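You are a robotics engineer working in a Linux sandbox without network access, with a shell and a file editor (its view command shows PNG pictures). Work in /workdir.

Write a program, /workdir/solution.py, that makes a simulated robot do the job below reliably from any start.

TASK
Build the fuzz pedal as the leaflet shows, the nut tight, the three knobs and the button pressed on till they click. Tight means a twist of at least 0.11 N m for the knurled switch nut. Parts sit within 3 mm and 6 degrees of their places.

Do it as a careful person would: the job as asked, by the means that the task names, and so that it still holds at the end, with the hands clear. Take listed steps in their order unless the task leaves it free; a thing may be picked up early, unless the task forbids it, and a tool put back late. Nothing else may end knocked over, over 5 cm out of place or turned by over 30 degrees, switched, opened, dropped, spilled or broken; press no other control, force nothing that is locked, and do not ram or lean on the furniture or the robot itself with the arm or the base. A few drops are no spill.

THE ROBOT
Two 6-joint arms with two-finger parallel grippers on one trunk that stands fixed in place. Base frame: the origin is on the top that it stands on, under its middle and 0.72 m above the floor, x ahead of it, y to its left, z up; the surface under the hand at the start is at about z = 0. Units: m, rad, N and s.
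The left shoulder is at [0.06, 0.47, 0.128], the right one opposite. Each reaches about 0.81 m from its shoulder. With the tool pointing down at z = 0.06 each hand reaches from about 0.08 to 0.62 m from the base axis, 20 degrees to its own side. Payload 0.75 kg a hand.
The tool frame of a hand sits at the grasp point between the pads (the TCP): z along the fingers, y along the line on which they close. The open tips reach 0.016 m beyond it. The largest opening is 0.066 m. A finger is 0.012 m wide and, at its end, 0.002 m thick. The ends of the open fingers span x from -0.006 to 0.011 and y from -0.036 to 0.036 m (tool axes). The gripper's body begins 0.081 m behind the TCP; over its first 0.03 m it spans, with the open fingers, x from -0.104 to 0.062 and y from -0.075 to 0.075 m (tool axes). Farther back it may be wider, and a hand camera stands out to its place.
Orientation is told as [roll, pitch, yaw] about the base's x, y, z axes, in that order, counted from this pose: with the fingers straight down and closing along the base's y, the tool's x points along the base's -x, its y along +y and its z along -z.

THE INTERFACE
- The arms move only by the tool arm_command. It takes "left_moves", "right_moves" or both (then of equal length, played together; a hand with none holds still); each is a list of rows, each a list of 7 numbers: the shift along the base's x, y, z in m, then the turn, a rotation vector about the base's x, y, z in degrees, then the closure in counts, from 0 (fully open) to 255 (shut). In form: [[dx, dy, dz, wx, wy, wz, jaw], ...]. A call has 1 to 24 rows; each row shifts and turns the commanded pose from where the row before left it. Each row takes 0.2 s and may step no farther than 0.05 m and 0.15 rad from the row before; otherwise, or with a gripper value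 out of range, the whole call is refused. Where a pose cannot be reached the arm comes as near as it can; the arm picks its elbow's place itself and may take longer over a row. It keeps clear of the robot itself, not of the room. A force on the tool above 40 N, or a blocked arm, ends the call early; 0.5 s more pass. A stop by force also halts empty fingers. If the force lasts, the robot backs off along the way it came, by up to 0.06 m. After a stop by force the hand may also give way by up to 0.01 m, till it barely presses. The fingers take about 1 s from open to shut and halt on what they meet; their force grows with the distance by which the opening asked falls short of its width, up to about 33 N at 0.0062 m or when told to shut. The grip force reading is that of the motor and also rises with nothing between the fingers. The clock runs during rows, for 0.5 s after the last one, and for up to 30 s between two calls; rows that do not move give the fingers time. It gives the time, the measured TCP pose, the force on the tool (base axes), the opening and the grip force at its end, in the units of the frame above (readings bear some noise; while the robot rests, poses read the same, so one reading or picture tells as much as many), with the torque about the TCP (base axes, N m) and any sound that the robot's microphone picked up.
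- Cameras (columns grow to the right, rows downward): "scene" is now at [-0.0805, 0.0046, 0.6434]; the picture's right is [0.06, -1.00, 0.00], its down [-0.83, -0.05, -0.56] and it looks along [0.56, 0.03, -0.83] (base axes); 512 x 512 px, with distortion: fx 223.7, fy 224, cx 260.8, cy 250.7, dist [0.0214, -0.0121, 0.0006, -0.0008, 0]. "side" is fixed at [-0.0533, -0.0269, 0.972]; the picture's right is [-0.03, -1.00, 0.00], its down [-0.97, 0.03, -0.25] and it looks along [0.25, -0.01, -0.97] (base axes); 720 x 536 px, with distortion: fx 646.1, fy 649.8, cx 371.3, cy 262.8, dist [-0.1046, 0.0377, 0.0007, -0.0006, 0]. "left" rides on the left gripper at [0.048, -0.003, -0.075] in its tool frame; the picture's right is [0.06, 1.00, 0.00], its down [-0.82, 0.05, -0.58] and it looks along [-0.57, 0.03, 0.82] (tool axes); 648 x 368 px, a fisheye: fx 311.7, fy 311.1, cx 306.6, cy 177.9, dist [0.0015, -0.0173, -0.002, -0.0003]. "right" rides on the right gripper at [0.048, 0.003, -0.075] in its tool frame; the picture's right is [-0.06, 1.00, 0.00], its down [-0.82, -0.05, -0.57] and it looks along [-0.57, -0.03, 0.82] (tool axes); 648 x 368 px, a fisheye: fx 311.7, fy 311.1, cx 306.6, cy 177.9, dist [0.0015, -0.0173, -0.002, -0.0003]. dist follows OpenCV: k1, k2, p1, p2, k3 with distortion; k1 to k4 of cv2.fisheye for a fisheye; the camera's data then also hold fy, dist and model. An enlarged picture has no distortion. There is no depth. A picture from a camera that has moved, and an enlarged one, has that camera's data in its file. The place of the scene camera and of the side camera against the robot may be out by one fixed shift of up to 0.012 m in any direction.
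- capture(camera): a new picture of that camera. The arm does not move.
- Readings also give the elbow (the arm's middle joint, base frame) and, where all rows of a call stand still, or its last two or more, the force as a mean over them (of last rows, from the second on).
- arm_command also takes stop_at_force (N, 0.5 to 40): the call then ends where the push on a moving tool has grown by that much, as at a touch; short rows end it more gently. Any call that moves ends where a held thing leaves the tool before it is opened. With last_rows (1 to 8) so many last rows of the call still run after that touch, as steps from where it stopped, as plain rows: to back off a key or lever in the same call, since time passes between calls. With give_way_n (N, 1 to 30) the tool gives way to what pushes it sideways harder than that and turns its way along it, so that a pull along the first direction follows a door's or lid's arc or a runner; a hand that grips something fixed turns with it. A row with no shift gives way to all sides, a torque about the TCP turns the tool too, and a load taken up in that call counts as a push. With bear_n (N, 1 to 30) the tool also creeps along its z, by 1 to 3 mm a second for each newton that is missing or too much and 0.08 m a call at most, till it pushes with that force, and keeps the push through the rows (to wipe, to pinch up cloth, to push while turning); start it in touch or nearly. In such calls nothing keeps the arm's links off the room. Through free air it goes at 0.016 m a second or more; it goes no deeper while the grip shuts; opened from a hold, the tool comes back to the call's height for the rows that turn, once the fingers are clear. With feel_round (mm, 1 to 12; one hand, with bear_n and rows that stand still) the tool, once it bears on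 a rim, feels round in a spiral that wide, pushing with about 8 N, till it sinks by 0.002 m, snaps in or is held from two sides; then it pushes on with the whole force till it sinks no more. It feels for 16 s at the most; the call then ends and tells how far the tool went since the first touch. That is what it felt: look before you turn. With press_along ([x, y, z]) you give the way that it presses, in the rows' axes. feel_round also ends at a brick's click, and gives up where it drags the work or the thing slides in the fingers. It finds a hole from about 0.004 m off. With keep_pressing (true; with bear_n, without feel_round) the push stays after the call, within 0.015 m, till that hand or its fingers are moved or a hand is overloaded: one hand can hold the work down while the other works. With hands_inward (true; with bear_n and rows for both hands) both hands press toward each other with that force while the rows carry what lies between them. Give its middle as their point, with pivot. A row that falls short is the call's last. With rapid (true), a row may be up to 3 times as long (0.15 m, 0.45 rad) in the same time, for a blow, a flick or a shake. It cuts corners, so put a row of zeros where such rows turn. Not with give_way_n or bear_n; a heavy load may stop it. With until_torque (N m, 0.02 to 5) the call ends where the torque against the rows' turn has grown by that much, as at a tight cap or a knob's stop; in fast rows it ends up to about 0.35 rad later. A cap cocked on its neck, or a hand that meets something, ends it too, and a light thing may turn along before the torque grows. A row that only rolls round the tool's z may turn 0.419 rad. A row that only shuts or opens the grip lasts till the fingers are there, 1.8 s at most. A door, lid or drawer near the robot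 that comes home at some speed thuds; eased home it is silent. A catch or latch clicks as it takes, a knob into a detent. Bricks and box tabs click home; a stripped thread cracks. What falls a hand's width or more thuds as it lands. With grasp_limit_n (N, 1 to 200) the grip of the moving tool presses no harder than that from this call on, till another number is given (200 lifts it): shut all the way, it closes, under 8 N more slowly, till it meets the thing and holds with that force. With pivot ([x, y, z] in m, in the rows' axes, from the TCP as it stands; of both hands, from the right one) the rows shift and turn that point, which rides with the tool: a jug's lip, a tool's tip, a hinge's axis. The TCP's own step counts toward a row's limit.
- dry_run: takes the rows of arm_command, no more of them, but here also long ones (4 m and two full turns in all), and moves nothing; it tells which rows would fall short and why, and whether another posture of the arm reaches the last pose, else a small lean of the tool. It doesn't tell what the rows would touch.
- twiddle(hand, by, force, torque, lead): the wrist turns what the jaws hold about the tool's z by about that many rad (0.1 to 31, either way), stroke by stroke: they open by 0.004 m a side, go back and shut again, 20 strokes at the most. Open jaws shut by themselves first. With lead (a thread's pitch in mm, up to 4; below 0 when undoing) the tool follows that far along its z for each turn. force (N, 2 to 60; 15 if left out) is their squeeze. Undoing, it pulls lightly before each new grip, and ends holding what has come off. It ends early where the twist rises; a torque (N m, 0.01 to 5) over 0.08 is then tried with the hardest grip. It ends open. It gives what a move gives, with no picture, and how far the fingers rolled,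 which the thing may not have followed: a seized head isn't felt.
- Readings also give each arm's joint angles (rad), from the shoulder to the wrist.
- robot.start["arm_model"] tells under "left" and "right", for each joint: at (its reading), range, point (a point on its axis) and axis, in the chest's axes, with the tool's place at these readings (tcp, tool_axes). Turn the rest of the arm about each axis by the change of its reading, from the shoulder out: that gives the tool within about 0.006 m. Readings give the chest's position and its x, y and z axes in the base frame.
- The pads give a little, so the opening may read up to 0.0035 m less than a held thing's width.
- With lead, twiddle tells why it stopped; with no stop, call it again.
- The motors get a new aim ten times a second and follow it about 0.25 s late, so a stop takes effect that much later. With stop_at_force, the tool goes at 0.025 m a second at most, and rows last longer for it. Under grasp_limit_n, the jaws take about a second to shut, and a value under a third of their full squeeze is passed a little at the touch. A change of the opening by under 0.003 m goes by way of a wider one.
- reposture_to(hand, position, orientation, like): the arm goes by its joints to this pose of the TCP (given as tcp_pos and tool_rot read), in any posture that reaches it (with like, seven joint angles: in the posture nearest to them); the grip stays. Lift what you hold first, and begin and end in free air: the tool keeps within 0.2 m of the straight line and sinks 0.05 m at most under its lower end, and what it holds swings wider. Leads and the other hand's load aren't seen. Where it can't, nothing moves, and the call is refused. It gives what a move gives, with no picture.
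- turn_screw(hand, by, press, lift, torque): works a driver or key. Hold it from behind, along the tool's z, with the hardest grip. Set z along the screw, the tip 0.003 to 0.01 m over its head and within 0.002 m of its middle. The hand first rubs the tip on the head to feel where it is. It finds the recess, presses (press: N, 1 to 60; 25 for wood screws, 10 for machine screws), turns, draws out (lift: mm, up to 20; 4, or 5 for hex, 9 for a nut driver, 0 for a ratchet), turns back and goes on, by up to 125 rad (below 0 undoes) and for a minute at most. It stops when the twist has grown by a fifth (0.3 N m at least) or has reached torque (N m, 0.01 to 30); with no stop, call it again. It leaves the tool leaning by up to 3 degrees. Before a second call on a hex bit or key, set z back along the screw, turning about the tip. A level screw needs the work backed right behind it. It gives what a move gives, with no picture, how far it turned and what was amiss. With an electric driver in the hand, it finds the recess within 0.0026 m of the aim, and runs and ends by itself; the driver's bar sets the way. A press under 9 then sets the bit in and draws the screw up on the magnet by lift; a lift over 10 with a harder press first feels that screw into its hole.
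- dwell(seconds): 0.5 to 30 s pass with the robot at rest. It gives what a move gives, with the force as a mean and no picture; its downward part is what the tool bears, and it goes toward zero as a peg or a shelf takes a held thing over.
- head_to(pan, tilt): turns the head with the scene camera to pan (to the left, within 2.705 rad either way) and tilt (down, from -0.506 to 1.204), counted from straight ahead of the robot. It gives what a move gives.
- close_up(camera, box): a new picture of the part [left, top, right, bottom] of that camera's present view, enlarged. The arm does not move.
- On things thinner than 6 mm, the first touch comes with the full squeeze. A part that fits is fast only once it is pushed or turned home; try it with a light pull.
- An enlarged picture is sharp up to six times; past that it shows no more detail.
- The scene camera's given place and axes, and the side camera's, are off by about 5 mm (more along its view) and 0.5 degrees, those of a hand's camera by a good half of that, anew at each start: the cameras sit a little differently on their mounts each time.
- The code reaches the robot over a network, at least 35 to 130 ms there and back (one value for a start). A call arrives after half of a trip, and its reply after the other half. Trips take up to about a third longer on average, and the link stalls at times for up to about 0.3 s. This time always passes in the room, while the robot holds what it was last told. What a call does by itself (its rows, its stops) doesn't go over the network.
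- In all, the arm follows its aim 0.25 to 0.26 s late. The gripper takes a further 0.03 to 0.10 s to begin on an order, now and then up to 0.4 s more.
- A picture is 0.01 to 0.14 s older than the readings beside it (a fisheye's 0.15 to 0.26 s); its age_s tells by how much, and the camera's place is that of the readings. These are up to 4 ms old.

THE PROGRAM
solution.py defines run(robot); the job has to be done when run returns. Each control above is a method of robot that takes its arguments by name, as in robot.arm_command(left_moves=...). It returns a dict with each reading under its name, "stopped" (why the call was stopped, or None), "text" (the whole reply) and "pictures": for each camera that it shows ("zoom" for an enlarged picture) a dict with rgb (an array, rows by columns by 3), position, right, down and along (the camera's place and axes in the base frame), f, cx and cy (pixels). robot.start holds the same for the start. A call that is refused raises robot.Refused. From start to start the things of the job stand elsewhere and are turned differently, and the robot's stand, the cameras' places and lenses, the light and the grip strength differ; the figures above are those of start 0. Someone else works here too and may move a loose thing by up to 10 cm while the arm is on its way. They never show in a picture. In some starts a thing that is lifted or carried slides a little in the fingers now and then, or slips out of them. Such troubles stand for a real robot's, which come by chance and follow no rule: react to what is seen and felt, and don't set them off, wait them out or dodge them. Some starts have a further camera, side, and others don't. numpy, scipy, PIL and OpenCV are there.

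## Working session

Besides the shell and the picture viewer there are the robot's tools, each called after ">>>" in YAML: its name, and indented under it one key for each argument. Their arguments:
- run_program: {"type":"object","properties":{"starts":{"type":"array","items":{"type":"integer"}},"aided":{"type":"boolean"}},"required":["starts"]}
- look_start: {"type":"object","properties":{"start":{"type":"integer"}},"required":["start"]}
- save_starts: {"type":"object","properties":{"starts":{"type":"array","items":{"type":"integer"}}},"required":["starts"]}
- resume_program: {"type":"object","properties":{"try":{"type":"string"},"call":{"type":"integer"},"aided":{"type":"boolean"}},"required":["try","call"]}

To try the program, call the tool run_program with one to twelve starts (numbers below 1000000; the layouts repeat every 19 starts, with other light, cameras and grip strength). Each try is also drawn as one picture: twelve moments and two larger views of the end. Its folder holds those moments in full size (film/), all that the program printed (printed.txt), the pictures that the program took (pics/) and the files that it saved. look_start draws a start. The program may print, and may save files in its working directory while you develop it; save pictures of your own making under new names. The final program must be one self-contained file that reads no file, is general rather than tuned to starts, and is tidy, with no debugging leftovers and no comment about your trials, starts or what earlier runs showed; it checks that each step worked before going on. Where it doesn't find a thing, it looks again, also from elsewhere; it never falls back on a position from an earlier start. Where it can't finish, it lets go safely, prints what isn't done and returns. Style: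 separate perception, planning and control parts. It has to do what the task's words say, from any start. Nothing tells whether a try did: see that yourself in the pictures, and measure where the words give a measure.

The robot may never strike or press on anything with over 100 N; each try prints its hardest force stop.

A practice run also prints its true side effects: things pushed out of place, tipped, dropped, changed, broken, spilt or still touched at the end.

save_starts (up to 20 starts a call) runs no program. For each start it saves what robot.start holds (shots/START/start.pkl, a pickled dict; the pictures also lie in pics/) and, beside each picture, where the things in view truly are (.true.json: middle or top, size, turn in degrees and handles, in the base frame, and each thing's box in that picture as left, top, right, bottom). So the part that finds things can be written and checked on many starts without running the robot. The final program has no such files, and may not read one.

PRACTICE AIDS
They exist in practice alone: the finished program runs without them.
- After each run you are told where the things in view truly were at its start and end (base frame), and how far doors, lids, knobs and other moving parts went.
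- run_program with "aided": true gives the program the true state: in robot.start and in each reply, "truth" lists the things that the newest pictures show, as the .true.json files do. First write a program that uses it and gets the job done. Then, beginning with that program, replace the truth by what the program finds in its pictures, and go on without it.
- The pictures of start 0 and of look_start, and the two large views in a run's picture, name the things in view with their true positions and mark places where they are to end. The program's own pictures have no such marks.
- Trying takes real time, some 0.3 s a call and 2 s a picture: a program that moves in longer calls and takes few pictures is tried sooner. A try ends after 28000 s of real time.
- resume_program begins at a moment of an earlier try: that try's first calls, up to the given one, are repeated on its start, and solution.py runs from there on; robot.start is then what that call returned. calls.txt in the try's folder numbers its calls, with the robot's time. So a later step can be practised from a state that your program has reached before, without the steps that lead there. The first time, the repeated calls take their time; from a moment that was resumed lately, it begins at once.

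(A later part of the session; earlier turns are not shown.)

```bash
cd /workdir && cat src/40_survey.py src/45_eyes.py
```

```text
# ======================================================================================
# Perception: the table as the scene camera sees it
# ======================================================================================

# Redness, blueness and brightness against the green mat (logarithms), and how much each may differ.
COLOURS = {
    "mat": ((0, 0, -0.2), (0.06, 0.06, 0.6)),
    "tray": ((0.05, 0.19, 0), (0.04, 0.045, 0.3)),
    "base": ((0.15, 0.1, 0.15), (0.06, 0.045, 0.7)),
    "battery": ((0.22, -0.8, 0.35), (0.14, 0.4, 0.4)),
    "board": ((-0.37, -0.26, -0.7), (0.19, 0.17, 0.9)),
    "shell": ((0.68, -0.7, 0), (0.17, 0.25, 0.5)),
    "washer": ((0.11, 0.11, 0.5), (0.07, 0.06, 0.35)),
    "nut": ((0.14, 0.075, 0), (0.1, 0.045, 0.6)),
    "red": ((1.15, 0, -0.8), (0.3, 0.15, 0.6)),
    "cream": ((0.15, -0.04, 0.4), (0.08, 0.06, 0.3)),
    "blue": ((-0.22, 0.55, -0.3), (0.15, 0.15, 0.4)),
    "button": ((0.56, 0.8, -0.9), (0.15, 0.15, 0.8)),
}
LARGE = ("shell", "base", "board", "battery")
SMALL = ("button", "red", "blue", "washer", "cream", "nut")
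FEET = ("left foot", "right foot", "post's foot")


def tones(light):
    return np.stack([light[..., 0] - light[..., 1], light[..., 2] - light[..., 1], light[..., 1]], -1)


class TableMap:
    """Pictures laid flat on the table, in colours relative to the mat; rows run along x, columns along y."""

    CELL, LOW, SIZE, HEIGHT = 1.0 * MM, np.array([-0.07, -0.5]), (640, 1040), 8 * MM

    def __init__(self, views, camera):
        self.views, self.camera = views, camera
        cells = self.place(np.indices(self.SIZE).reshape(2, -1).T)
        in_camera = apply(inverse(camera), cells)
        light, inset = np.zeros((*self.SIZE, 3), np.float32), np.zeros(self.SIZE)
        for view in views:
            pixels = view.project(in_camera).reshape(*self.SIZE, 2).astype(np.float32)
            depth = np.minimum(pixels, view.size - 1 - pixels).min(2)
            colours = cv2.remap(np.log(view.rgb.astype(np.float32) + 10), pixels, None, cv2.INTER_LINEAR)
            light[depth > inset], inset = colours[depth > inset], np.maximum(inset, depth)
        self.known = inset > 0
        self.colour = self.against_mat(cv2.GaussianBlur(light, (0, 0), 0.8))

    def place(self, cells):
        cells = np.atleast_2d(cells)
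        return np.c_[self.LOW + cells * self.CELL, np.full(len(cells), self.HEIGHT)]

    def cells(self, points):
        """Where points above the table show in the map."""
        eye = self.camera[:3, 3]
        flat = eye[:2] + (points[:, :2] - eye[:2]) * (eye[2] - self.HEIGHT) / (eye[2] - points[:, 2:])
        return (flat - self.LOW) / self.CELL

    def against_mat(self, light):
        """Redness, blueness and brightness (as logarithms) less those of the mat nearby."""
        colour = tones(light)
        coarse, known = colour[::4, ::4], self.known[::4, ::4]
        greenness = -coarse[..., :2].sum(2)
        usual = np.median(coarse[known & (greenness > np.percentile(greenness[known], 50))], 0)
        mat = np.broadcast_to(usual, coarse.shape)
        for tolerance, reach in (((0.07, 0.07, 0.6), 20), ((0.045, 0.045, 0.35), 12)):
            weight = cv2.erode((known & np.all(np.abs(coarse - mat) < tolerance, 2)).astype(np.float32), np.ones((3, 3)))
            mat = ((cv2.GaussianBlur(coarse * weight[..., None], (0, 0), reach) + 1e-3 * mat)
                   / (cv2.GaussianBlur(weight, (0, 0), reach)[..., None] + 1e-3))
        return colour - cv2.resize(mat.astype(np.float32), self.SIZE[::-1])

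    def likeness(self, name):
        usual, tolerance = np.float32(COLOURS[name])
        return self.known * np.exp(-0.25 * (((self.colour - usual) / tolerance) ** 2).sum(2) ** 2)

    def covered(self, shape, frame, rim=2):
        """The cells in which a thing shows, with a rim of so many cells."""
        mask = np.zeros(self.SIZE, np.uint8)
        for corners in shape.pieces:
            cells = self.cells(np.minimum(apply(frame, corners), (1, 1, 0.3)))
            cv2.fillConvexPoly(mask, cv2.convexHull(np.int32(cells[:, ::-1])), 1)
        return cv2.dilate(mask, np.ones((2 * rim + 1,) * 2)) > 0

    def spots(self, name, free):
        """The likeliest places of a part, by colour and size, in the free cells: (likeness, point)."""
        like = self.likeness(name) * free
        size = np.ptp(PARTS[name].shape.corners(), axis=0)[:2].min() / self.CELL
        if name in LARGE:
            response = cv2.GaussianBlur(like, (0, 0), 0.3 * size)
        else:
            radius = np.hypot(*np.mgrid[-22:23, -22:23]) / (size / 2)
            body = (radius < 1) & (radius > 0.6 * (name in RINGS))
            rest = ~body & (np.abs(radius - 1.2) > 0.2) & (radius < 1.8)
            response = cv2.filter2D(like, -1, np.float32(body / body.sum() - rest / rest.sum()))
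        peaks = np.argwhere((response == cv2.dilate(response, np.ones((25, 25)))) & (response > 0.08) & free)
        strengths = response[tuple(peaks.T)]
        return [(strengths[k], self.place(peaks[k])[0]) for k in np.argsort(-strengths)[:4]]

    def trays(self):
        """The middle, turn and size (mm) of each grey tray."""
        grey = cv2.morphologyEx(np.uint8(self.likeness("tray") > 0.4), cv2.MORPH_OPEN, np.ones((7, 7)))
        for outline in cv2.findContours(grey, cv2.RETR_EXTERNAL, cv2.CHAIN_APPROX_SIMPLE)[0]:
            if cv2.contourArea(outline) > 5000:
                middle, size, turn = cv2.minAreaRect(outline[:, 0, ::-1].copy())
                yield self.place(np.array(middle))[0], turn * DEG, np.array(size) + 8

    def back_edge(self):
        """How far ahead the mat is free: up to the leaflets, or else as far as the map goes."""
        share = (self.likeness("mat") > 0.3)[:, 480:900].mean(1)
        covered = np.flatnonzero((share < 0.12) & (np.arange(len(share)) > 380))
        return self.place(np.array([covered[0] if len(covered) else len(share), 520]))[0]

    def view_of(self, point):
        """The picture that has the point farthest from its border."""
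        seen = apply(inverse(self.camera), [point])
        return max(self.views, key=lambda view: np.minimum(view.project(seen), view.size - view.project(seen)).min())

    def raised(self, point, height):
        """The place at this height that shows where a point of the map's plane does."""
        eye = self.camera[:3, 3]
        return eye + (point - eye) * (eye[2] - height) / (eye[2] - point[2])


class Survey:
    """Finds things on the table, mainly with the scene camera, and enters them in the belief."""

    NAME = "scene camera"

    def __init__(self, robot, belief):
        self.robot, self.belief = robot, belief
        robot.head_to(pan=0.0, tilt=1.1)
        self.whole = View(robot.capture(camera="scene")["pictures"]["scene"])
        belief.place(self.NAME, None, self.whole.frame, spread(8 * MM, 0.5 * DEG))
        self.back = np.inf
        self.mistaken = []      # (name, place) of finds that a closer look did not bear out
        self.rough = set()      # the parts that no hand's camera has seen yet

    def picture(self, points):
        """An enlarged picture that takes in these points."""
        pixels = self.whole.project(apply(inverse(self.whole.frame), points))
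        box = np.clip([pixels.min(0), pixels.max(0)], 0, self.whole.size - 1)
        return View(self.robot.close_up(camera="scene", box=[int(edge) for edge in box.ravel()])["pictures"]["zoom"])

    def table_map(self):
        views = [self.picture([(x, y + side, 0) for x in xs for side in (-0.17, 0.17)])
                 for xs in ((-0.06, 0.3), (0.22, 0.6)) for y in (-0.33, -0.1, 0.13, 0.36)]
        return TableMap(views, self.belief.pose(self.NAME))

    def enter(self, name, shape, frame, covariance, camera, height_doubt):
        """Enter a thing as seen from a camera, whose errors it shares; its distance follows from its height."""
        seen = inverse(self.belief.pose(camera)) @ frame
        sight = np.r_[unit(seen[:3, :3].T @ seen[:3, 3]), 0, 0, 0]
        self.belief.shapes[name] = shape
        self.belief.place(name, camera, seen, covariance + 0.1 ** 2 * np.outer(sight, sight))
        self.belief.attach(name, None)
        upward = np.r_[frame[2, :3], 0, 0, 0]
        self.belief.observe(name, None, frame, np.outer(upward, upward) / height_doubt ** 2)

    def furnish(self, table):
        """Enter what stays where it is: the trays, the leaflets and the microphone."""
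        close = spread(1 * MM, 0.01 * DEG)
        for k, (middle, turn, size) in enumerate(table.trays()):
            self.enter(f"tray {k}", tray_shape(*size), pose(middle * (1, 1, 0), rot(turn * EZ)), close, self.NAME, 1 * MM)
        edge = table.raised(table.back_edge(), 0.0)
        self.enter("leaflets", leaflet_shape(), pose(edge), close, self.NAME, 1 * MM)
        self.back = edge[0]
        self.enter("microphone", pillar((38, 212, 350), (35, 350, 480)), pose(self.microphone()), close, self.NAME, 1 * MM)

    def microphone(self):
        """The spot under the microphone that hangs in front of the leaflets."""
        view = self.picture([(self.back + x, y, z) for x in (-0.1, 0) for y in (-0.35, 0.35) for z in (0.15, 0.4)])
        camera, shape = self.belief.pose(self.NAME), microphone_shape()
        tried = [slide(view, shape, inverse(camera) @ pose((self.back - 0.03, y, 0)), 0.035 * view.f / 0.6, 0)
                 for y in np.arange(-0.32, 0.33, 0.04)]
        return apply(camera @ max(tried, key=lambda entry: entry[0])[1], shape.middle()) * (1, 1, 0)

    def floor_under(self, table, point, name):
        """The height of what a part lies on if it shows at this point of the map: mat, tray or shell."""
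        heights = np.arange(40, 0, -1) * MM
        sight = np.array([table.raised(point, height) for height in heights])
        inside = [shape.distance(apply(inverse(self.belief.pose(other)), sight)) < 0.5 * MM
                  for other, shape in self.belief.shapes.items()
                  if other.startswith("tray") or (other == "shell" and name in SMALL)]
        return max([0.0, *heights[np.any(inside, 0)]]) if inside else 0.0

    def free_cells(self, table, name, taken):
        """Where the map can show this part rather than one of the things named or a wrong find."""
        free = np.ones(table.SIZE, bool)
        for other in (*FEET, "leaflets", *taken):
            if other != name and other in self.belief.shapes:
                rim = 16 if other in FEET and name in SMALL else 2
                free &= ~table.covered(self.belief.shapes[other], self.belief.pose(other), rim)
        for other, place in self.mistaken:
            if other == name:
                free &= ~table.covered(pillar((14, 0, 10)), pose(place))
        return free

    def fit_at(self, table, name, point):
        """The best fit of a part's edges at a spot of the map, however it is turned there."""
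        shape, view, back = plain_shape(name), table.view_of(point), inverse(table.camera)
        floor = self.floor_under(table, point, name) * (0.5 if name in LARGE else 2 if name == "washer" else 1)
        shows_at = {"base": 5 * MM, "board": 5 * MM}.get(name, 1.5 * shape.middle()[2])
        frame = pose(table.raised(point, floor + shows_at) * (1, 1, 0) + floor * EZ)
        tilt = {"base": 0.5, "shell": 4}.get(name, 7)
        covariance = spread(3 * MM, np.array([tilt, tilt, 3]) * DEG)
        if name in LARGE:
            candidates = [back @ turned for turned in spun(frame, range(0, 360, 8))]
            fit = best_of(view, shape, candidates, 0.3 * np.ptp(shape.corners(), axis=0).max(), covariance)
        else:
            fit = locate(view, shape, [back @ frame], covariance, keep=1)
        found = table.camera @ fit.seen if name in LARGE or fit.score > 0.5 else frame
        return fit.score, pose(table.raised(found[:3, 3], floor), found[:3, :3])

    def find(self, table, name, taken):
        """The pose at which the map shows a part, or None."""
        spots = table.spots(name, self.free_cells(table, name, taken))
        best = (0.6, None)
        for strength, point in spots:
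            if strength > 0.5 * spots[0][0] or name in SMALL:
                score, frame = self.fit_at(table, name, point)
                raised = name == "washer" and frame[2, 3] > 0       # a flat washer is laid out where fingers can take it
                merit = score + strength * (1 + raised) if name in SMALL else 1.5 * score + 0.3 * strength
                best = max(best, (merit, frame), key=lambda entry: entry[0])
        return best[1]

    def update(self, table, camera=NAME):
        """Enter the loose parts and the pedal wherever they are not yet known to be."""
        belief = self.belief
        pedal = belief.riders("base")
        placed = [name for name in belief.shapes if belief.parent[name] in ("base", *HANDS)]
        for name in (*LARGE, *SMALL):
            shows = "shell" if name == "base" and "shell" in pedal else name
            if name in placed:
                continue
            taken = [other for other in (LARGE if name in LARGE else PARTS)
                     if not (name == "base" and other in ("base", *pedal)) and belief.parent.get(other) not in HANDS]
            frame = self.find(table, shows, taken)
            if frame is None and name not in belief.shapes:
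                frame = self.find(table, shows, [other for other in taken if other not in LARGE])
            if frame is not None:
                if name == "base":
                    frame = levelled(frame if shows == name else frame @ inverse(belief.local[shows]))
                if name not in belief.shapes or np.hypot(*(belief.pose(name) - frame)[:2, 3]) > 0.015:
                    tilt = 1 if name == "base" else 8
                    self.enter(name, plain_shape(name), frame, spread(3.5 * MM, np.array([tilt, tilt, 4]) * DEG), camera, 4 * MM)
                    self.rough.add(name)


# ======================================================================================
# Perception: looking with a hand's camera
# ======================================================================================

class HandCamera:
    """Takes enlarged pictures from one hand and works what they show into the belief."""

    def __init__(self, robot, belief, hand):
        picture = robot.start["pictures"][hand]
        self.robot, self.belief, self.hand, self.name = robot, belief, hand, hand + " camera"
        self.f, self.centre = picture["f"], np.array([picture["cx"], picture["cy"]])
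        self.size = np.array(picture["rgb"].shape[1::-1])
        self.mount = inverse(read_pose(robot.start, hand)) @ camera_frame(picture)
        self.finger_sightings = 0
        belief.place(self.name, hand, self.mount, spread(3.5 * MM, 0.35 * DEG))

    def pixels(self, points):
        """Where points of the camera frame lie in the whole fisheye picture."""
        aside = np.linalg.norm(points[:, :2], axis=1, keepdims=True)
        return self.centre + self.f * np.arctan2(aside, points[:, 2:]) * unit(points[:, :2])

    def snap(self, name):
        """A picture of as much of the thing as can be in sight, wherever it may be."""
        seen = self.belief.pose(name, self.name)
        points = self.belief.shapes[name].edges(inverse(seen)[:3, 3])[0]
        for shape, frame, margin in self.blockers(name):
            back = inverse(frame)
            open_view = ~shape.hides(apply(back @ seen, points), back[:3, 3], margin - 1.5 * MM)
            points = points[open_view] if open_view.sum() > 10 else points
        spots = self.pixels(apply(seen, points))
        doubt = np.sqrt(np.linalg.eigvalsh(self.belief.doubt(name, self.name)[:3, :3])[-1])
        slack = 8 + 3 * self.f * doubt / np.linalg.norm(seen[:3, 3])
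        limits = np.maximum(self.centre - 210, 0), np.minimum(self.centre + 210, self.size - 1)
        low, high = np.clip(spots.min(0) - slack, *limits), np.clip(spots.max(0) + slack, *limits)
        half = np.maximum((high - low) / 2, 55)
        middle = np.clip((low + high) / 2, half, self.size - half - 1)
        return self.close_up([*(middle - half), *(middle + half)])

    def close_up(self, box):
        view = View(self.robot.close_up(camera=self.hand, box=[int(edge) for edge in box])["pictures"]["zoom"])
        chain = self.belief.chains[self.hand]
        angles = chain.solve(view.frame @ inverse(self.mount), self.belief.angles[self.hand])
        if angles is not None:
            self.belief.arm_moved(self.hand, angles)
        return view

    def blockers(self, name):
        """What may stand between the camera and the thing."""
        found = []
        place = self.belief.pose(name)[:3, 3]
        for other, shape in self.belief.shapes.items():
            if other != name and (other in PARTS or other == self.hand) and (name, other) != ("switch", "base"):
                if np.linalg.norm(self.belief.pose(other)[:3, 3] - place) < 0.2:
                    touching = {self.belief.parent[other], other} & {self.belief.parent[name], name} - {None}
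                    margin = 0.8 * MM if other == self.hand else -0.2 * MM if touching else 1.0 * MM
                    found.append((shape, self.belief.pose(other, self.name), margin))
        return found

    def fit(self, view, name, change=pose()):
        """The thing's best fit in the view, sought round where it is believed to be, or round a changed pose."""
        slopes = carried_over(change)
        covariance = 1.5 * slopes @ self.belief.doubt(name, self.name) @ slopes.T + spread(0.2 * MM, 0.3 * DEG)
        prior = self.belief.pose(name, self.name) @ change
        return locate(view, self.belief.shapes[name], [prior], covariance, self.blockers(name))

    def take_in(self, name, fit):
        """Work a fit into the belief, allowing for the model's own errors."""
        sight = fit.seen[:3, :3].T @ fit.seen[:3, 3]
        floor = spread(0.06 * MM, 0.15 * DEG)
        floor[:3, :3] += np.outer(sight, sight) * 0.003 ** 2
        information = fit.information @ np.linalg.inv(np.eye(6) + floor @ fit.information)
        self.belief.observe(name, self.name, fit.seen, information)

    def surprise(self, name, fit):
        """The squared distance, in standard deviations, of a fit from what was believed."""
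        error = offset(self.belief.pose(name, self.name), fit.seen)
        doubt = self.belief.doubt(name, self.name) + spread(0.25 * MM, 0.3 * DEG)
        return error @ np.linalg.solve(np.eye(6) + fit.information @ doubt, fit.information @ error)

    def in_sight(self, name):
        """Whether enough of a thing's edges should show for a fit."""
        seen = self.belief.pose(name, self.name)
        points, _, weights = self.belief.shapes[name].edges(inverse(seen)[:3, 3])
        open_view = ~self.belief.shapes[name].hides(points, inverse(seen)[:3, 3], -0.12 * MM)
        for shape, frame, margin in self.blockers(name):
            open_view &= ~shape.hides(apply(inverse(frame) @ seen, points), inverse(frame)[:3, 3], margin)
        return weights[open_view].sum() > 18

    def look(self, name, slacks=(spread(0, 0),), loose=None):
        """Measure a thing; returns whether it was seen.

        The thing, or the frame `loose` that it rides on, may have moved since the last look:
        `slacks` are covariances of such a move, tried in turn.
        """
        for slack in slacks if self.in_sight(name) else ():
            self.belief.loosen(loose or name, slack)
            fit = self.fit(self.snap(name), name)
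            if fit.score > 0.5 and fit.support > 12 and self.surprise(name, fit) < 40:
                self.take_in(name, fit)
                return True
            self.belief.loosen(loose or name, -slack)
        return False

    def turn_of(self, name):
        """By how much a thing has turned about the upright since the last look; the belief stays as it is."""
        slack = spread(4 * MM, np.array([2, 2, 8]) * DEG)
        self.belief.loosen(name, slack)
        fit = self.fit(self.snap(name), name)
        self.belief.loosen(name, -slack)
        return abs(yaw_of(inverse(self.belief.pose(name, self.name)) @ fit.seen)) if fit.score > 0.5 else np.inf

    def find_swung(self, name):
        """Find a held part again after it has swung far round the line between the pads."""
        belief, shape = self.belief, self.belief.shapes[name]
        view = self.close_up([*(self.centre - 150), *(self.centre + 150)])
        hand, held = belief.pose(self.hand, self.name), belief.pose(name, self.hand)
        candidates = [hand @ pose(PADS, rot(swing * DEG * EY)) @ pose(-PADS) @ held for swing in range(-80, 81, 8)]
        fit = best_of(view, shape, candidates, 0.008, spread(2 * MM, 5 * DEG), self.blockers(name))
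        if fit.score > 0.55:
            belief.place(name, self.name, fit.seen, spread(1 * MM, 3 * DEG))
            belief.attach(name, self.hand)
        return fit.score > 0.55 and self.look(name)

    def find_fingers(self):
        """Learn how the camera sits on the hand from the open fingers in its picture."""
        fit = self.fit(self.close_up([*(self.centre - 160), *(self.centre + 160)]), self.hand)
        if fit.score > 0.7:
            self.belief.observe(self.hand, self.name, fit.seen, fit.information)
            self.finger_sightings += 1

    def any_way_round(self, view, name):
        """The best fit of a part near its believed place, whichever side it lies on and however it is turned."""
        shape, frame = self.belief.shapes[name], self.belief.pose(name)
        under = pose((*apply(frame, shape.middle())[:2], apply(frame, shape.corners())[:, 2].min().clip(0)))
        back, candidates = inverse(self.belief.pose(self.name)), []
        for roll in (0,) if name == "base" else (0, 90, 180, -90):
            turns = (0,) if name in SMALL and roll % 180 == 0 else range(0, 360, 12)
            candidates += [back @ turned @ resting(name, roll) for turned in spun(under, turns)]
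        reach = 0.008 + 2 * np.sqrt(np.trace(self.belief.doubt(name, self.name)[:3, :3]) / 3)
        return best_of(view, shape, candidates, reach, spread(4 * MM, 7 * DEG), self.blockers(name))

    def has_colour(self, view, name, seen):
        """Whether the hue of a fitted part's core, against that of the whole picture, suits the part."""
        core = self.belief.shapes[name].middle() + np.mgrid[-5:6, -5:6, 0:1].T[0] * MM
        hue = np.median(tones(np.log(colours_at(view, seen, core) + 10)), (0, 1))
        ground = np.median(tones(np.log(view.rgb[::8, ::8] + 10.0)), (0, 1))
        return np.linalg.norm((hue - ground - COLOURS[name][0])[:2]) < 0.5

    def recognise(self, name):
        """A first look at a part: whether it is there, and which way round it lies."""
        belief, view = self.belief, self.snap(name)
        changes = spun(pose(), (0, 180) if name in LARGE else (0,))
        fit = max((self.fit(view, name, change) for change in changes), key=lambda fit: fit.score)
        if fit.score < 0.72:
            belief.loosen(name, sliding(6))
            wider = self.snap(name)
            other = self.any_way_round(wider, name)
            if other.score > max(fit.score + 0.04, 0.6):
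                fit, view = other, wider
        if fit.score < 0.5 or (name in CLICKING and not self.has_colour(view, name, fit.seen)):
            return False
        self.turn_over(name, (inverse(belief.pose(name, self.name)) @ fit.seen)[:3, :3])
        belief.loosen(name, spread(2 * MM, np.array([0, 0, 5] if name == "base" else [5, 5, 5]) * DEG))
        self.take_in(name, fit)
        if name in RINGS and tilt_of(belief.pose(name)) > 90 * DEG:     # both its faces are alike
            self.turn_over(name, rot(np.pi * EX))
        if name in SHAFTS and tilt_of(belief.pose(name)) < 45 * DEG:
            self.find_pointer(view, name, fit.seen)
        return True

    def turn_over(self, name, turn):
        middle = self.belief.shapes[name].middle()
        self.belief.restate(name, pose(middle - turn @ middle, turn))

    def find_pointer(self, view, name, seen):
        """Give an upright knob its turn; where its top shows no pointer, it stands on its head."""
        turn, clarity = pointer_turn(view, seen)
        if clarity > 0.15:
            self.belief.restate(name, pose(rotation=rot(turn * EZ)))
            self.belief.shapes[name] = PARTS[name].shape
        else:
            self.turn_over(name, rot(np.pi * EX))
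```

```bash
cd /workdir && cat src/50_kinematics.py src/55_room.py src/60_grasps.py
```

```text
# ======================================================================================
# Planning: kinematics
# ======================================================================================

DOWN = np.diag([-1.0, 1.0, -1.0])


def read_pose(readings, hand):
    turn = Rotation.from_euler("xyz", readings[hand + "_tool_rot"]).as_matrix()
    return pose(readings[hand + "_tcp_pos"], turn @ DOWN)


class Chain:
    """The six joints of one arm, from the model that the robot gives of itself."""

    def __init__(self, start, hand):
        model = start["arm_model"][hand]
        self.used = [k for k, axis in enumerate(model["axis"]) if np.any(axis)]
        chest = pose(start["chest position"], np.array(start["chest axes"]).T)
        self.zero = np.array(model["at"])[self.used]
        self.low, self.high = np.array(model["range"])[self.used].T
        self.points = apply(chest, np.array(model["point"])[self.used])
        self.axes = unit(np.array(model["axis"])[self.used]) @ chest[:3, :3].T
        left, _, right = np.linalg.svd(np.array(model["tool_axes"]).T)
        self.tool = chest @ pose(model["tcp"], left @ right)

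    def links(self, angles):
        """The tool's pose, and a point on each joint's axis with that axis."""
        turn, shift = np.eye(3), np.zeros(3)
        points, axes = np.zeros((6, 3)), np.zeros((6, 3))
        for k, change in enumerate(angles - self.zero):
            points[k], axes[k] = turn @ self.points[k] + shift, turn @ self.axes[k]
            turn = turn @ rot(self.axes[k] * change)
            shift = points[k] - turn @ self.points[k]
        return pose(shift, turn) @ self.tool, points, axes

    def forward(self, angles):
        return self.links(angles)[0]

    def jacobian(self, angles):
        """The tool's pose, and its step (in its own axes) for a turn of each joint."""
        tool, points, axes = self.links(angles)
        return tool, np.c_[np.cross(axes, tool[:3, 3] - points) @ tool[:3, :3], axes @ tool[:3, :3]].T

    def solve(self, target, near):
        """Joint angles that reach the pose, found from a posture nearby; None if there are none."""
        angles = np.array(near, float)
        for _ in range(20):
            tool, slopes = self.jacobian(angles)
            error = offset(tool, target)
            if np.abs(error).max() < 2e-5:
                return angles
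            step = np.linalg.solve(slopes.T @ slopes + 1e-7 * np.eye(6), slopes.T @ error)
            angles += step * min(1.0, 0.5 / np.abs(step).max())
        return None

    def posture(self, target, near=None):
        """Joint angles for the pose with the elbow up and bent and every joint well in range, or None."""
        wrist = target[:3, 3] - 0.2 * target[:3, 2] - self.points[1]
        if np.linalg.norm(wrist) > 0.59:
            return None
        fresh = near is None
        if fresh:
            near = np.array([self.axes[0, 2] * np.arctan2(wrist[1], wrist[0]), 0.2, 1.6, 0.0, 1.3, 0.0])
            tool, slopes = self.jacobian(near)
            near[5] = np.sign(slopes[5, 5]) * yaw_of(inverse(tool) @ target)
        angles = self.solve(target, near)
        if angles is None:
            return None
        if fresh:
            angles[5] = wrap(angles[5])
        fits = np.all((angles > self.low + 0.15) & (angles < self.high - 0.15))
        return angles if fits and angles[2] > 0.55 and angles[4] > 0.25 else None

    def line(self, start, end, spacing=0.02):
        """Postures that take the tool straight from one to the other, the last joint turning evenly."""
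        first, last = (self.forward(np.r_[angles[:5], 0]) for angles in (start, end))
        count = 1 + int(max(np.linalg.norm(last[:3, 3] - first[:3, 3]) / spacing, np.abs(end - start).max() / 0.25))
        postures, near = [], np.r_[start[:5], 0]
        for share in np.arange(1, count + 1) / count:
            near = self.solve(blend(first, last, share), near)
            if near is None or np.any((near < self.low) | (near > self.high)):
                return None
            postures.append(near + (0, 0, 0, 0, 0, start[5] + share * (end[5] - start[5])))
        return postures


# ======================================================================================
# Planning: clearance and routes
# ======================================================================================

HAND_BALLS = np.array([(48, 0, -75, 17), (-72, 0, -118, 38), (0, 0, -135, 42), (0, 0, -170, 42), (0, 0, -205, 45)]
                      + [(0, y, -98, 32) for y in (-52, -26, 0, 26, 52)]) * MM


@functools.lru_cache(maxsize=64)
def hand_balls(opening):
    """Balls (x, y, z, radius) in the tool frame that stand for the hand at an opening in millimetres."""
    fingers = [(2.4 + x * (5 + 0.35 * up), side * (opening / 2 + out), 16 - up, 0)
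               for up in (0, 3, 6, 10, 14, 19, 25, 32, 40, 50, 60, 72) for side in (-1, 1)
               for x in (-1, -0.5, 0, 0.5, 1) for out in (0.1 * up, min(1.5 + 0.35 * up, 22))]
    return np.vstack([np.array(fingers) * MM, HAND_BALLS])


def load_balls(shape, in_tool):
    """Points on the box round a carried part, in the tool frame."""
    low, high = shape.bounds()
    grid = [np.linspace(a, b, 2 + int((b - a) / 0.015)) for a, b in zip(low, high)]
    points = apply(in_tool, list(itertools.product(*grid)))
    return np.c_[points, np.zeros(len(points))]


class Room:
    """The things that stand about, as they are now believed to stand."""

    def __init__(self, belief, without=()):
        self.things = []
        for name, shape in belief.shapes.items():
            if name not in (*HANDS, *without) and belief.parent[name] not in HANDS:
                frame, (low, high) = belief.pose(name), shape.bounds()
                self.things.append((shape, inverse(frame), apply(frame, shape.middle()), np.linalg.norm(high - low) / 2))

    def gap(self, frame, balls, most=0.03):
        """The least distance between the things and these balls, given in a frame."""
        points, gap = apply(frame, balls[:, :3]), most
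        for shape, back, middle, radius in self.things:
            near = np.linalg.norm(points - middle, axis=1) - balls[:, 3] < radius + gap
            if near.any():
                gap = min(gap, (shape.distance(apply(back, points[near])) - balls[near, 3]).min())
        return gap

    def arm_gap(self, chain, angles, balls):
        """The clearance of hand and forearm; the fingertips may come down to the table."""
        tool, points, _ = chain.links(angles)
        forearm = np.c_[np.linspace(points[4], points[2], 8), np.full(8, 0.045)]
        over_table = apply(tool, balls[:, :3])[:, 2] - balls[:, 3]
        over_table[balls[:, 2] > 0] += 4 * MM
        return min(self.gap(tool, balls), self.gap(pose(), forearm), over_table.min())


def ready_pose(hand, x=0.22, y=0.24, z=0.13, turn=45):
    """The tool pointing down on the hand's own side, with the camera facing the middle of the table."""
    side = 1 if hand == "left" else -1
    return pose((x, side * y, z), rot(-side * turn * DEG * EZ) @ DOWN)


def route(room, chain, hand, start, end, balls):
    """The lowest and straightest way between two postures that keeps clear, or the best there is."""
    ends = [chain.forward(angles) for angles in (start, end)]
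    wanted = min(0.015, *(room.arm_gap(chain, angles, balls) - 0.001 for angles in (start, end)))
    top, best = max(frame[2, 3] for frame in ends), (-np.inf, None)
    for detour, rise in itertools.product((None, (0.2, 0.2), (0.22, 0.05)), (None, 0.0, 0.025, 0.05, 0.09)):
        stops = [start, end]
        if rise is not None:
            stops[1:1] = [chain.solve(shifted(frame, (top + rise - frame[2, 3]) * EZ), angles)
                          for frame, angles in zip(ends, (start, end))]
        if detour is not None:
            middle = chain.posture(ready_pose(hand, *detour, max(top + (rise or 0), 0.09)))
            stops.insert(len(stops) // 2, None if middle is None else np.r_[middle[:5], (start[5] + end[5]) / 2])
        if any(stop is None for stop in stops):
            continue
        legs = [chain.line(a, b) for a, b in zip(stops, stops[1:])]
        if all(leg is not None for leg in legs):
            postures = sum(legs, [])
            gap = min(room.arm_gap(chain, angles, balls) for angles in postures)
            if gap >= wanted:
                return postures
            best = max(best, (gap, postures), key=lambda entry: entry[0])
    return best[1] if best[0] > min(wanted, 0.0) - 0.002 else None


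# ======================================================================================
# Planning: grasps and places
# ======================================================================================

LEANS = (0, 10, -10, 20, -20, 30, -30, 45, -45, 135, -135)


@dataclass
class Goal:
    frame: np.ndarray       # a pose in which to set a part down
    cost: float = 0.0
    is_seat: bool = False


@dataclass
class Grasp:
    hand: str
    tool: np.ndarray        # the tool's pose in the part's frame
    width: float            # of the part between the pads (mm)
    opening: float          # of the fingers on the way in (mm)
    cost: float


def backed(tool, distance):
    return tool @ pose((0, 0, -distance))


def gripping_pose(grip, turn, lean):
    return pose(np.array(grip.centre) * MM, rot(turn * DEG * EZ) @ DOWN @ rot(lean * DEG * EY)) @ pose(-PADS)


def lean_cost(tool):
    return (np.arccos(np.clip(-tool[2, 2], -1, 1)) / (20 * DEG)) ** 2


def stance_cost(room, chain, tool, opening, lift):
    """How awkward it is to stand at this tool pose and to leave it by `lift`; inf where it cannot be."""
    raised = chain.posture(shifted(tool, lift))
    angles = None if raised is None else chain.posture(tool, raised)
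    if angles is None:
        return np.inf
    gap = min(room.arm_gap(chain, posture, hand_balls(opening)) for posture in (angles, (angles + raised) / 2, raised))
    if gap < -1.5 * MM:
        return np.inf
    return (lean_cost(tool) + (max(1.5 - angles[2], 0) / 0.25) ** 2 + (max(6 * MM - gap, 0) / (2.5 * MM)) ** 2
            + 12 * (gap < 1 * MM) + 0.05 * angles[5] ** 2 + 10 * max(abs(angles[5]) - 2.5, 0))


def choose_stance(belief, tools, opening, handicaps, without=()):
    """The handiest hand and tool pose among these; `handicaps` gives a cost for each hand."""
    room = Room(belief, without)
    options = [(handicap + stance_cost(room, belief.true_chain(hand), tool, opening, 0.03 * EZ), hand, tool)
               for hand, handicap in handicaps.items() for tool in tools]
    return min(options, key=lambda entry: entry[0])[1:]


def lookouts(point):
    """Tool poses from which the hand's camera has a point in the middle of its picture."""
    return [backed(pose(point, rot(turn * DEG * EZ) @ DOWN @ rot(lean * DEG * EY)), 0.085)
            for turn in range(0, 360, 45) for lean in (0, 25, -25)]


def choose_goal(room, chain, in_part, width, goals, known, limit=np.inf):
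    """The cost of the handiest goal for a part that is held so, and that goal; `known` keeps the stances tried."""
    best = (limit, None)
    for goal in goals:
        tool = goal.frame @ in_part
        if goal.cost + lean_cost(tool) < best[0] and lean_cost(tool) < (3 if goal.is_seat else 8):
            key = (id(chain), width, *np.round(tool[:3].ravel(), 4) + 0.0)
            if key not in known:
                known[key] = stance_cost(room, chain, tool, min(width + 5, FULL_OPENING), 0.06 * EZ)
            best = min(best, (goal.cost + known[key], goal), key=lambda entry: entry[0])
    return best


def choose_grasp(belief, name, goals, handicaps, failed):
    """The handiest grasp that both takes the part from where it lies and sets it at one of the goals, or None.

    `handicaps` gives a cost for each hand; `failed` lists tool poses at which a grip went wrong.
    """
    lying, room, known = belief.pose(name), Room(belief, [name]), {}
    chains = {hand: belief.true_chain(hand) for hand in handicaps}
    best = Grasp(None, None, 0, 0, 50)
    for lean, hand, grip in itertools.product(LEANS, handicaps, PARTS[name].grips):
        for turn in grip.turns:
            in_part = gripping_pose(grip, turn, lean)
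            tool = lying @ in_part
            least = min(goal.cost + lean_cost(goal.frame @ in_part) for goal in goals)
            extra = handicaps[hand] + grip.cost + sum(3 for other in failed if np.abs(other - tool).max() < 0.4)
            for spare, cost in ((14, extra), (8, extra + 1), (5, extra + 4)):
                if cost + lean_cost(tool) + least < best.cost and lean_cost(tool) < 8:
                    opening = min(grip.width + spare, FULL_OPENING)
                    cost += stance_cost(room, chains[hand], tool, opening, -0.05 * tool[:3, 2])
                    setting, goal = choose_goal(room, chains[hand], in_part, grip.width, goals, known, best.cost - cost)
                    if goal is not None:
                        best = Grasp(hand, in_part, grip.width, opening, cost + setting)
    return best if best.hand else None


def place_cost(belief, room, name, frame):
    """How poor a place this is for a part: far from either shoulder, near the post, or hemmed in."""
    spots = apply(frame, np.array([(*SWITCH, 0), (*SHAFTS["red"], 0), (*SHAFTS["cream"], 0)] if name == "base" else [(0, 0, 0)]) * MM)
    reach = max(np.hypot(*(spots - chain.points[0])[:, :2].T).max() for chain in belief.chains.values())
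    from_post = np.hypot(*spots[:, :2].T) - (0.18, 0.15, 0.15)[:len(spots)]
    headroom = room.gap(pose(), np.array([(*spots[0, :2], 0.2, 0.11)]))
    gap = room.gap(frame, load_balls(PARTS[name].shape, pose()))
    shortfalls = np.array([(reach - 0.52) / 0.02, -from_post.min() / 0.012, (0.01 - headroom) / 0.01, (0.028 - gap) / 0.009])
    return np.inf if gap < 0.003 and name != "base" else (np.maximum(shortfalls, 0) ** 2).sum()


def free_places(belief, name, count):
    """The best places on the open mat where both hands can get at a part, as goals."""
    room = Room(belief, [name])
    frames = [frame for x in np.arange(0.14, 0.35, 0.015) for y in np.arange(-0.12, 0.121, 0.015)
              for frame in spun(pose((x, y, 0)), range(0, 360, 30) if name == "base" else (0, 45, 90, 135) if name in LARGE else (0,))]
    costs = np.array([place_cost(belief, room, name, frame) + 5 * np.hypot(frame[0, 3] - 0.2, frame[1, 3]) for frame in frames])
    return [Goal(frames[k], costs[k]) for k in np.argsort(costs)[:count]]
```

```bash
cd /workdir && cat src/70_arm.py
```

```text
# ======================================================================================
# Control: one arm
# ======================================================================================

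class Trouble(Exception):
    """A step did not go as planned."""


class Friction:
    """Learns how far each joint rests off its aim: by a sag, and by a drag against its last turn."""

    USUAL = np.array([2.5, 11, 6, 2.8, 3.2, 2.5]) * 1e-3

    def __init__(self):
        self.sag, self.drag = np.zeros(6), self.USUAL.copy()
        self.doubt = np.array([np.diag([0.01, 0.25 * drag]) ** 2 for drag in self.USUAL])

    def start_afresh(self):
        self.sag = np.zeros(6)
        self.doubt[:, 0, 0] += 0.008 ** 2

    def learn(self, leads, turned, sense):
        """Take in a move: the aims' leads over the joints at its end, their turns, and the way each was last driven."""
        far = np.abs(turned).max()
        self.doubt += np.array([np.diag([1e-6 + (0.015 * far) ** 2, (0.02 * drag) ** 2]) for drag in self.USUAL])
        if far < 0.06:
            sense = np.sign(turned) * (np.abs(turned) > 1e-3)
        stuck = np.sign(leads - self.sag) * (np.abs(leads - self.sag) > self.drag)
        for joint, side in enumerate(np.where(sense == 0, stuck, sense)):
            if side:
                reach = self.doubt[joint] @ (1, side)
                gain = reach / (reach @ (1, side) + 2.5e-3 ** 2)
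                change = gain * (leads[joint] - self.sag[joint] - side * self.drag[joint])
                self.sag[joint] += change[0]
                self.drag[joint] = np.clip(self.drag[joint] + change[1], 0.5 * self.USUAL[joint], 2.5 * self.USUAL[joint])
                self.doubt[joint] -= np.outer(gain, reach)


class Arm:
    """Moves one hand to poses of the belief, allowing for the friction in its joints."""

    SMALLEST = np.array([0.5, 1.5, 1.2, 1.2, 1.5, 1.2]) * 1e-3      # lesser turns of a joint are left out
    TOUCH = 3.0                                                     # N

    def __init__(self, robot, belief, hand):
        self.robot, self.belief, self.hand = robot, belief, hand
        self.chain = Chain(robot.start, hand)
        belief.add_arm(hand, self.chain, self.read_angles(robot.start))
        self.camera = HandCamera(robot, belief, hand)
        self.aim, self.friction = self.angles.copy(), Friction()
        self.opening, self.held_width, self.clicks = FULL_OPENING, 0.0, 0
        self.free_strains = [2.0] * 3       # what the shoulder's torque has read on ways down through free air
        self.idle_twist = 0.1               # what the torque about the fingers reads after a free turn
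        self.note(robot.start)

    @property
    def angles(self):
        return self.belief.angles[self.hand]

    @property
    def tool(self):
        return self.belief.pose(self.hand)

    @property
    def load(self):
        return next((name for name in PARTS if self.belief.parent.get(name) == self.hand), None)

    def read_angles(self, reply):
        rough = np.array(reply[self.hand + "_joint angles"])[self.chain.used]
        fine = self.chain.solve(read_pose(reply, self.hand), rough)
        return fine if fine is not None and np.abs(fine - rough).max() < 0.02 else rough

    def note(self, reply):
        self.reply, self.width = reply, reply[self.hand + "_gripper_width"] / MM
        self.force, self.torque = np.array(reply[self.hand + "_force"]), np.array(reply[self.hand + "_torque"])
        self.clicks += any(sound in reply.get("text", "").partition("heard:")[2] for sound in ("snap", "click"))
        self.belief.shapes[self.hand] = finger_shape(FULL_OPENING if self.width > 65.3 else round(self.width, 1))
        self.belief.arm_moved(self.hand, self.read_angles(reply))

    def strain(self):
        """The torque with which the shoulder bears down, friction included, and its lever."""
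        tool, points, axes = self.chain.links(self.angles)
        swing = np.cross(axes[1], tool[:3, 3] - points[1])
        return np.sign(swing[2]) * (swing @ self.force + axes[1] @ self.torque), max(abs(swing[2]), 0.1)

    @property
    def push(self):
        """The force with which the hand presses down on something."""
        torque, lever = self.strain()
        return (torque - np.median(self.free_strains[-15:])) / lever

    def send(self, aims, still=0, sense=np.zeros(6), **options):
        """One call through these aims for the joints; returns why it was stopped, if it was."""
        jaw = float(np.clip(255 * (1 - self.opening / FULL_OPENING), 0, 255))
        frames, before = [self.chain.forward(angles) for angles in (self.aim, *aims)], self.angles
        rows = [[*(b[:3, 3] - a[:3, 3]).tolist(), *(rotvec(b[:3, :3] @ a[:3, :3].T) / DEG).tolist(), jaw]
                for a, b in zip(frames, frames[1:])] + [[0.0] * 6 + [jaw]] * still
        self.note(self.robot.arm_command(**{self.hand + "_moves": rows}, **options))
        if self.reply["stopped"] or "bear_n" in options:
            self.aim = self.angles.copy()
            self.friction.start_afresh()
        elif len(aims):
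            self.aim = aims[-1]
            if sense[1] > 0 and (self.angles - before)[1] > 0.02:
                self.free_strains.append(self.strain()[0])
            if self.push < self.TOUCH or np.abs(self.angles - before).max() > 0.1:
                self.friction.learn(self.aim - self.angles, self.angles - before, sense)
        return self.reply["stopped"]

    def follow(self, postures, speed=0.18, **options):
        """Go through the postures, starting and stopping gently; returns why it was stopped, if it was."""
        path = np.array([self.angles, *postures])
        frames = [self.chain.forward(angles) for angles in path]
        steps = np.array([offset(a, b) for a, b in zip(frames, frames[1:])])
        rows = np.maximum(np.linalg.norm(steps[:, :3], axis=1) / (0.2 * speed), np.linalg.norm(steps[:, 3:], axis=1) / 0.125)
        along = np.r_[0, np.cumsum(rows + 1e-9)]
        calls, before, sense = int(np.ceil(along[-1] / 19)), self.angles, np.zeros(6)
        for call in range(calls):
            count = int(np.ceil(along[-1] / calls)) + 2 * (along[-1] > 0.5)
            pace = np.minimum(1, np.minimum(np.arange(1, count + 1), np.arange(count, 0, -1)) / 3 + 0.2)
            aims = []
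            for mark in (call + np.cumsum(pace) / pace.sum()) * along[-1] / calls:
                angles = np.array([np.interp(mark, along, joint) for joint in path.T])
                turning = np.abs(angles - before) > self.SMALLEST
                sense, before = np.where(turning, np.sign(angles - before), sense), np.where(turning, angles, before)
                aims.append(angles + self.friction.sag + sense * self.friction.drag)
            if self.send(aims, 2 * (call == calls - 1), sense, **options):
                return self.reply["stopped"]
        return None

    def must(self, stopped):
        if stopped:
            raise Trouble(f"the {self.hand} hand was {stopped}")

    def balls(self):
        balls = hand_balls(round(self.width))
        if self.load is None:
            return balls
        return np.vstack([balls, load_balls(self.belief.shapes[self.load], self.belief.pose(self.load, self.hand))])

    def travel(self, target):
        """Go to a tool pose through free air."""
        chain = self.belief.true_chain(self.hand)
        end = chain.posture(target)
        postures = None if end is None else route(Room(self.belief), chain, self.hand, self.angles, end, self.balls())
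        if postures is None:
            raise Trouble(f"the {self.hand} hand has no free way")
        self.must(self.follow(postures))

    def glide(self, target, speed=0.06):
        """Go straight to a tool pose nearby."""
        chain = self.belief.true_chain(self.hand)
        end = chain.solve(target, self.angles)
        postures = None if end is None else chain.line(self.angles, end)
        if postures is None:
            raise Trouble(f"the {self.hand} hand cannot reach")
        self.must(self.follow(postures, speed))

    def ease(self):
        """Stop pressing, without moving."""
        self.send([self.angles + self.friction.sag], still=1)

    def bear(self, force, **options):
        """Press straight down with this force."""
        self.send([], still=10, bear_n=force, press_along=[0, 0, -1], **options)

    def miss(self, target):
        """The shift of the pads and the turn, both in base axes, that would bring the tool to the target."""
        tool = self.tool
        return np.r_[apply(target, PADS) - apply(tool, PADS), rotvec(target[:3, :3] @ tool[:3, :3].T)]

    def settle(self, target, across=0.8 * MM, height=2.0 * MM, angle=1.2 * DEG, tries=8):
        """Correct the tool's pose till it is this near the target; the demand eases with each try.

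        The shoulder has by far the most friction, so it is not turned back where the other joints
        can do the work.
        """
        allowed = np.array([across, across, height, angle, angle, angle])
        for attempt in range(tries):
            error = self.miss(target) / allowed
            if max(np.hypot(*error[:2]), abs(error[2]), np.linalg.norm(error[3:])) < 1 + 0.06 * attempt:
                return
            tool, points, axes = self.belief.true_chain(self.hand).links(self.angles)
            slopes = np.c_[np.cross(axes, apply(tool, PADS) - points), axes].T / allowed[:, None]
            step = np.linalg.lstsq(slopes, error, rcond=None)[0]
            others = np.linalg.lstsq(slopes * (1, 0, 1, 1, 1, 1), error, rcond=None)[0]
            if step[1] < 0 and np.linalg.norm(slopes @ others - error) < 0.8:
                step = others
            self.must(self.follow([self.angles + step], 0.06))

    def roll(self, angle, step=0.4, **options):
        """Turn the last joint alone; a positive angle is clockwise for one who looks along the fingers."""
        sense = np.sign(self.chain.jacobian(self.angles)[1][5, 5])
        count = int(np.ceil(abs(angle) / step))
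        turns = sense * angle * np.arange(1, count + 1) / count
        return self.send([self.aim + (0, 0, 0, 0, 0, turn) for turn in turns], **options)

    def wind_back(self):
        """Turn the last joint anticlockwise till it is near its stop."""
        sense = np.sign(self.chain.jacobian(self.angles)[1][5, 5])
        if abs(sense * self.angles[5] + 2.75) > 0.1:
            self.roll(-2.75 - sense * self.angles[5])
            self.idle_twist += 0.4 * (max(-self.torque[2], 0.06) - self.idle_twist)

    def set_jaws(self, opening, **options):
        self.opening = opening
        self.send([], still=1, **options)
```

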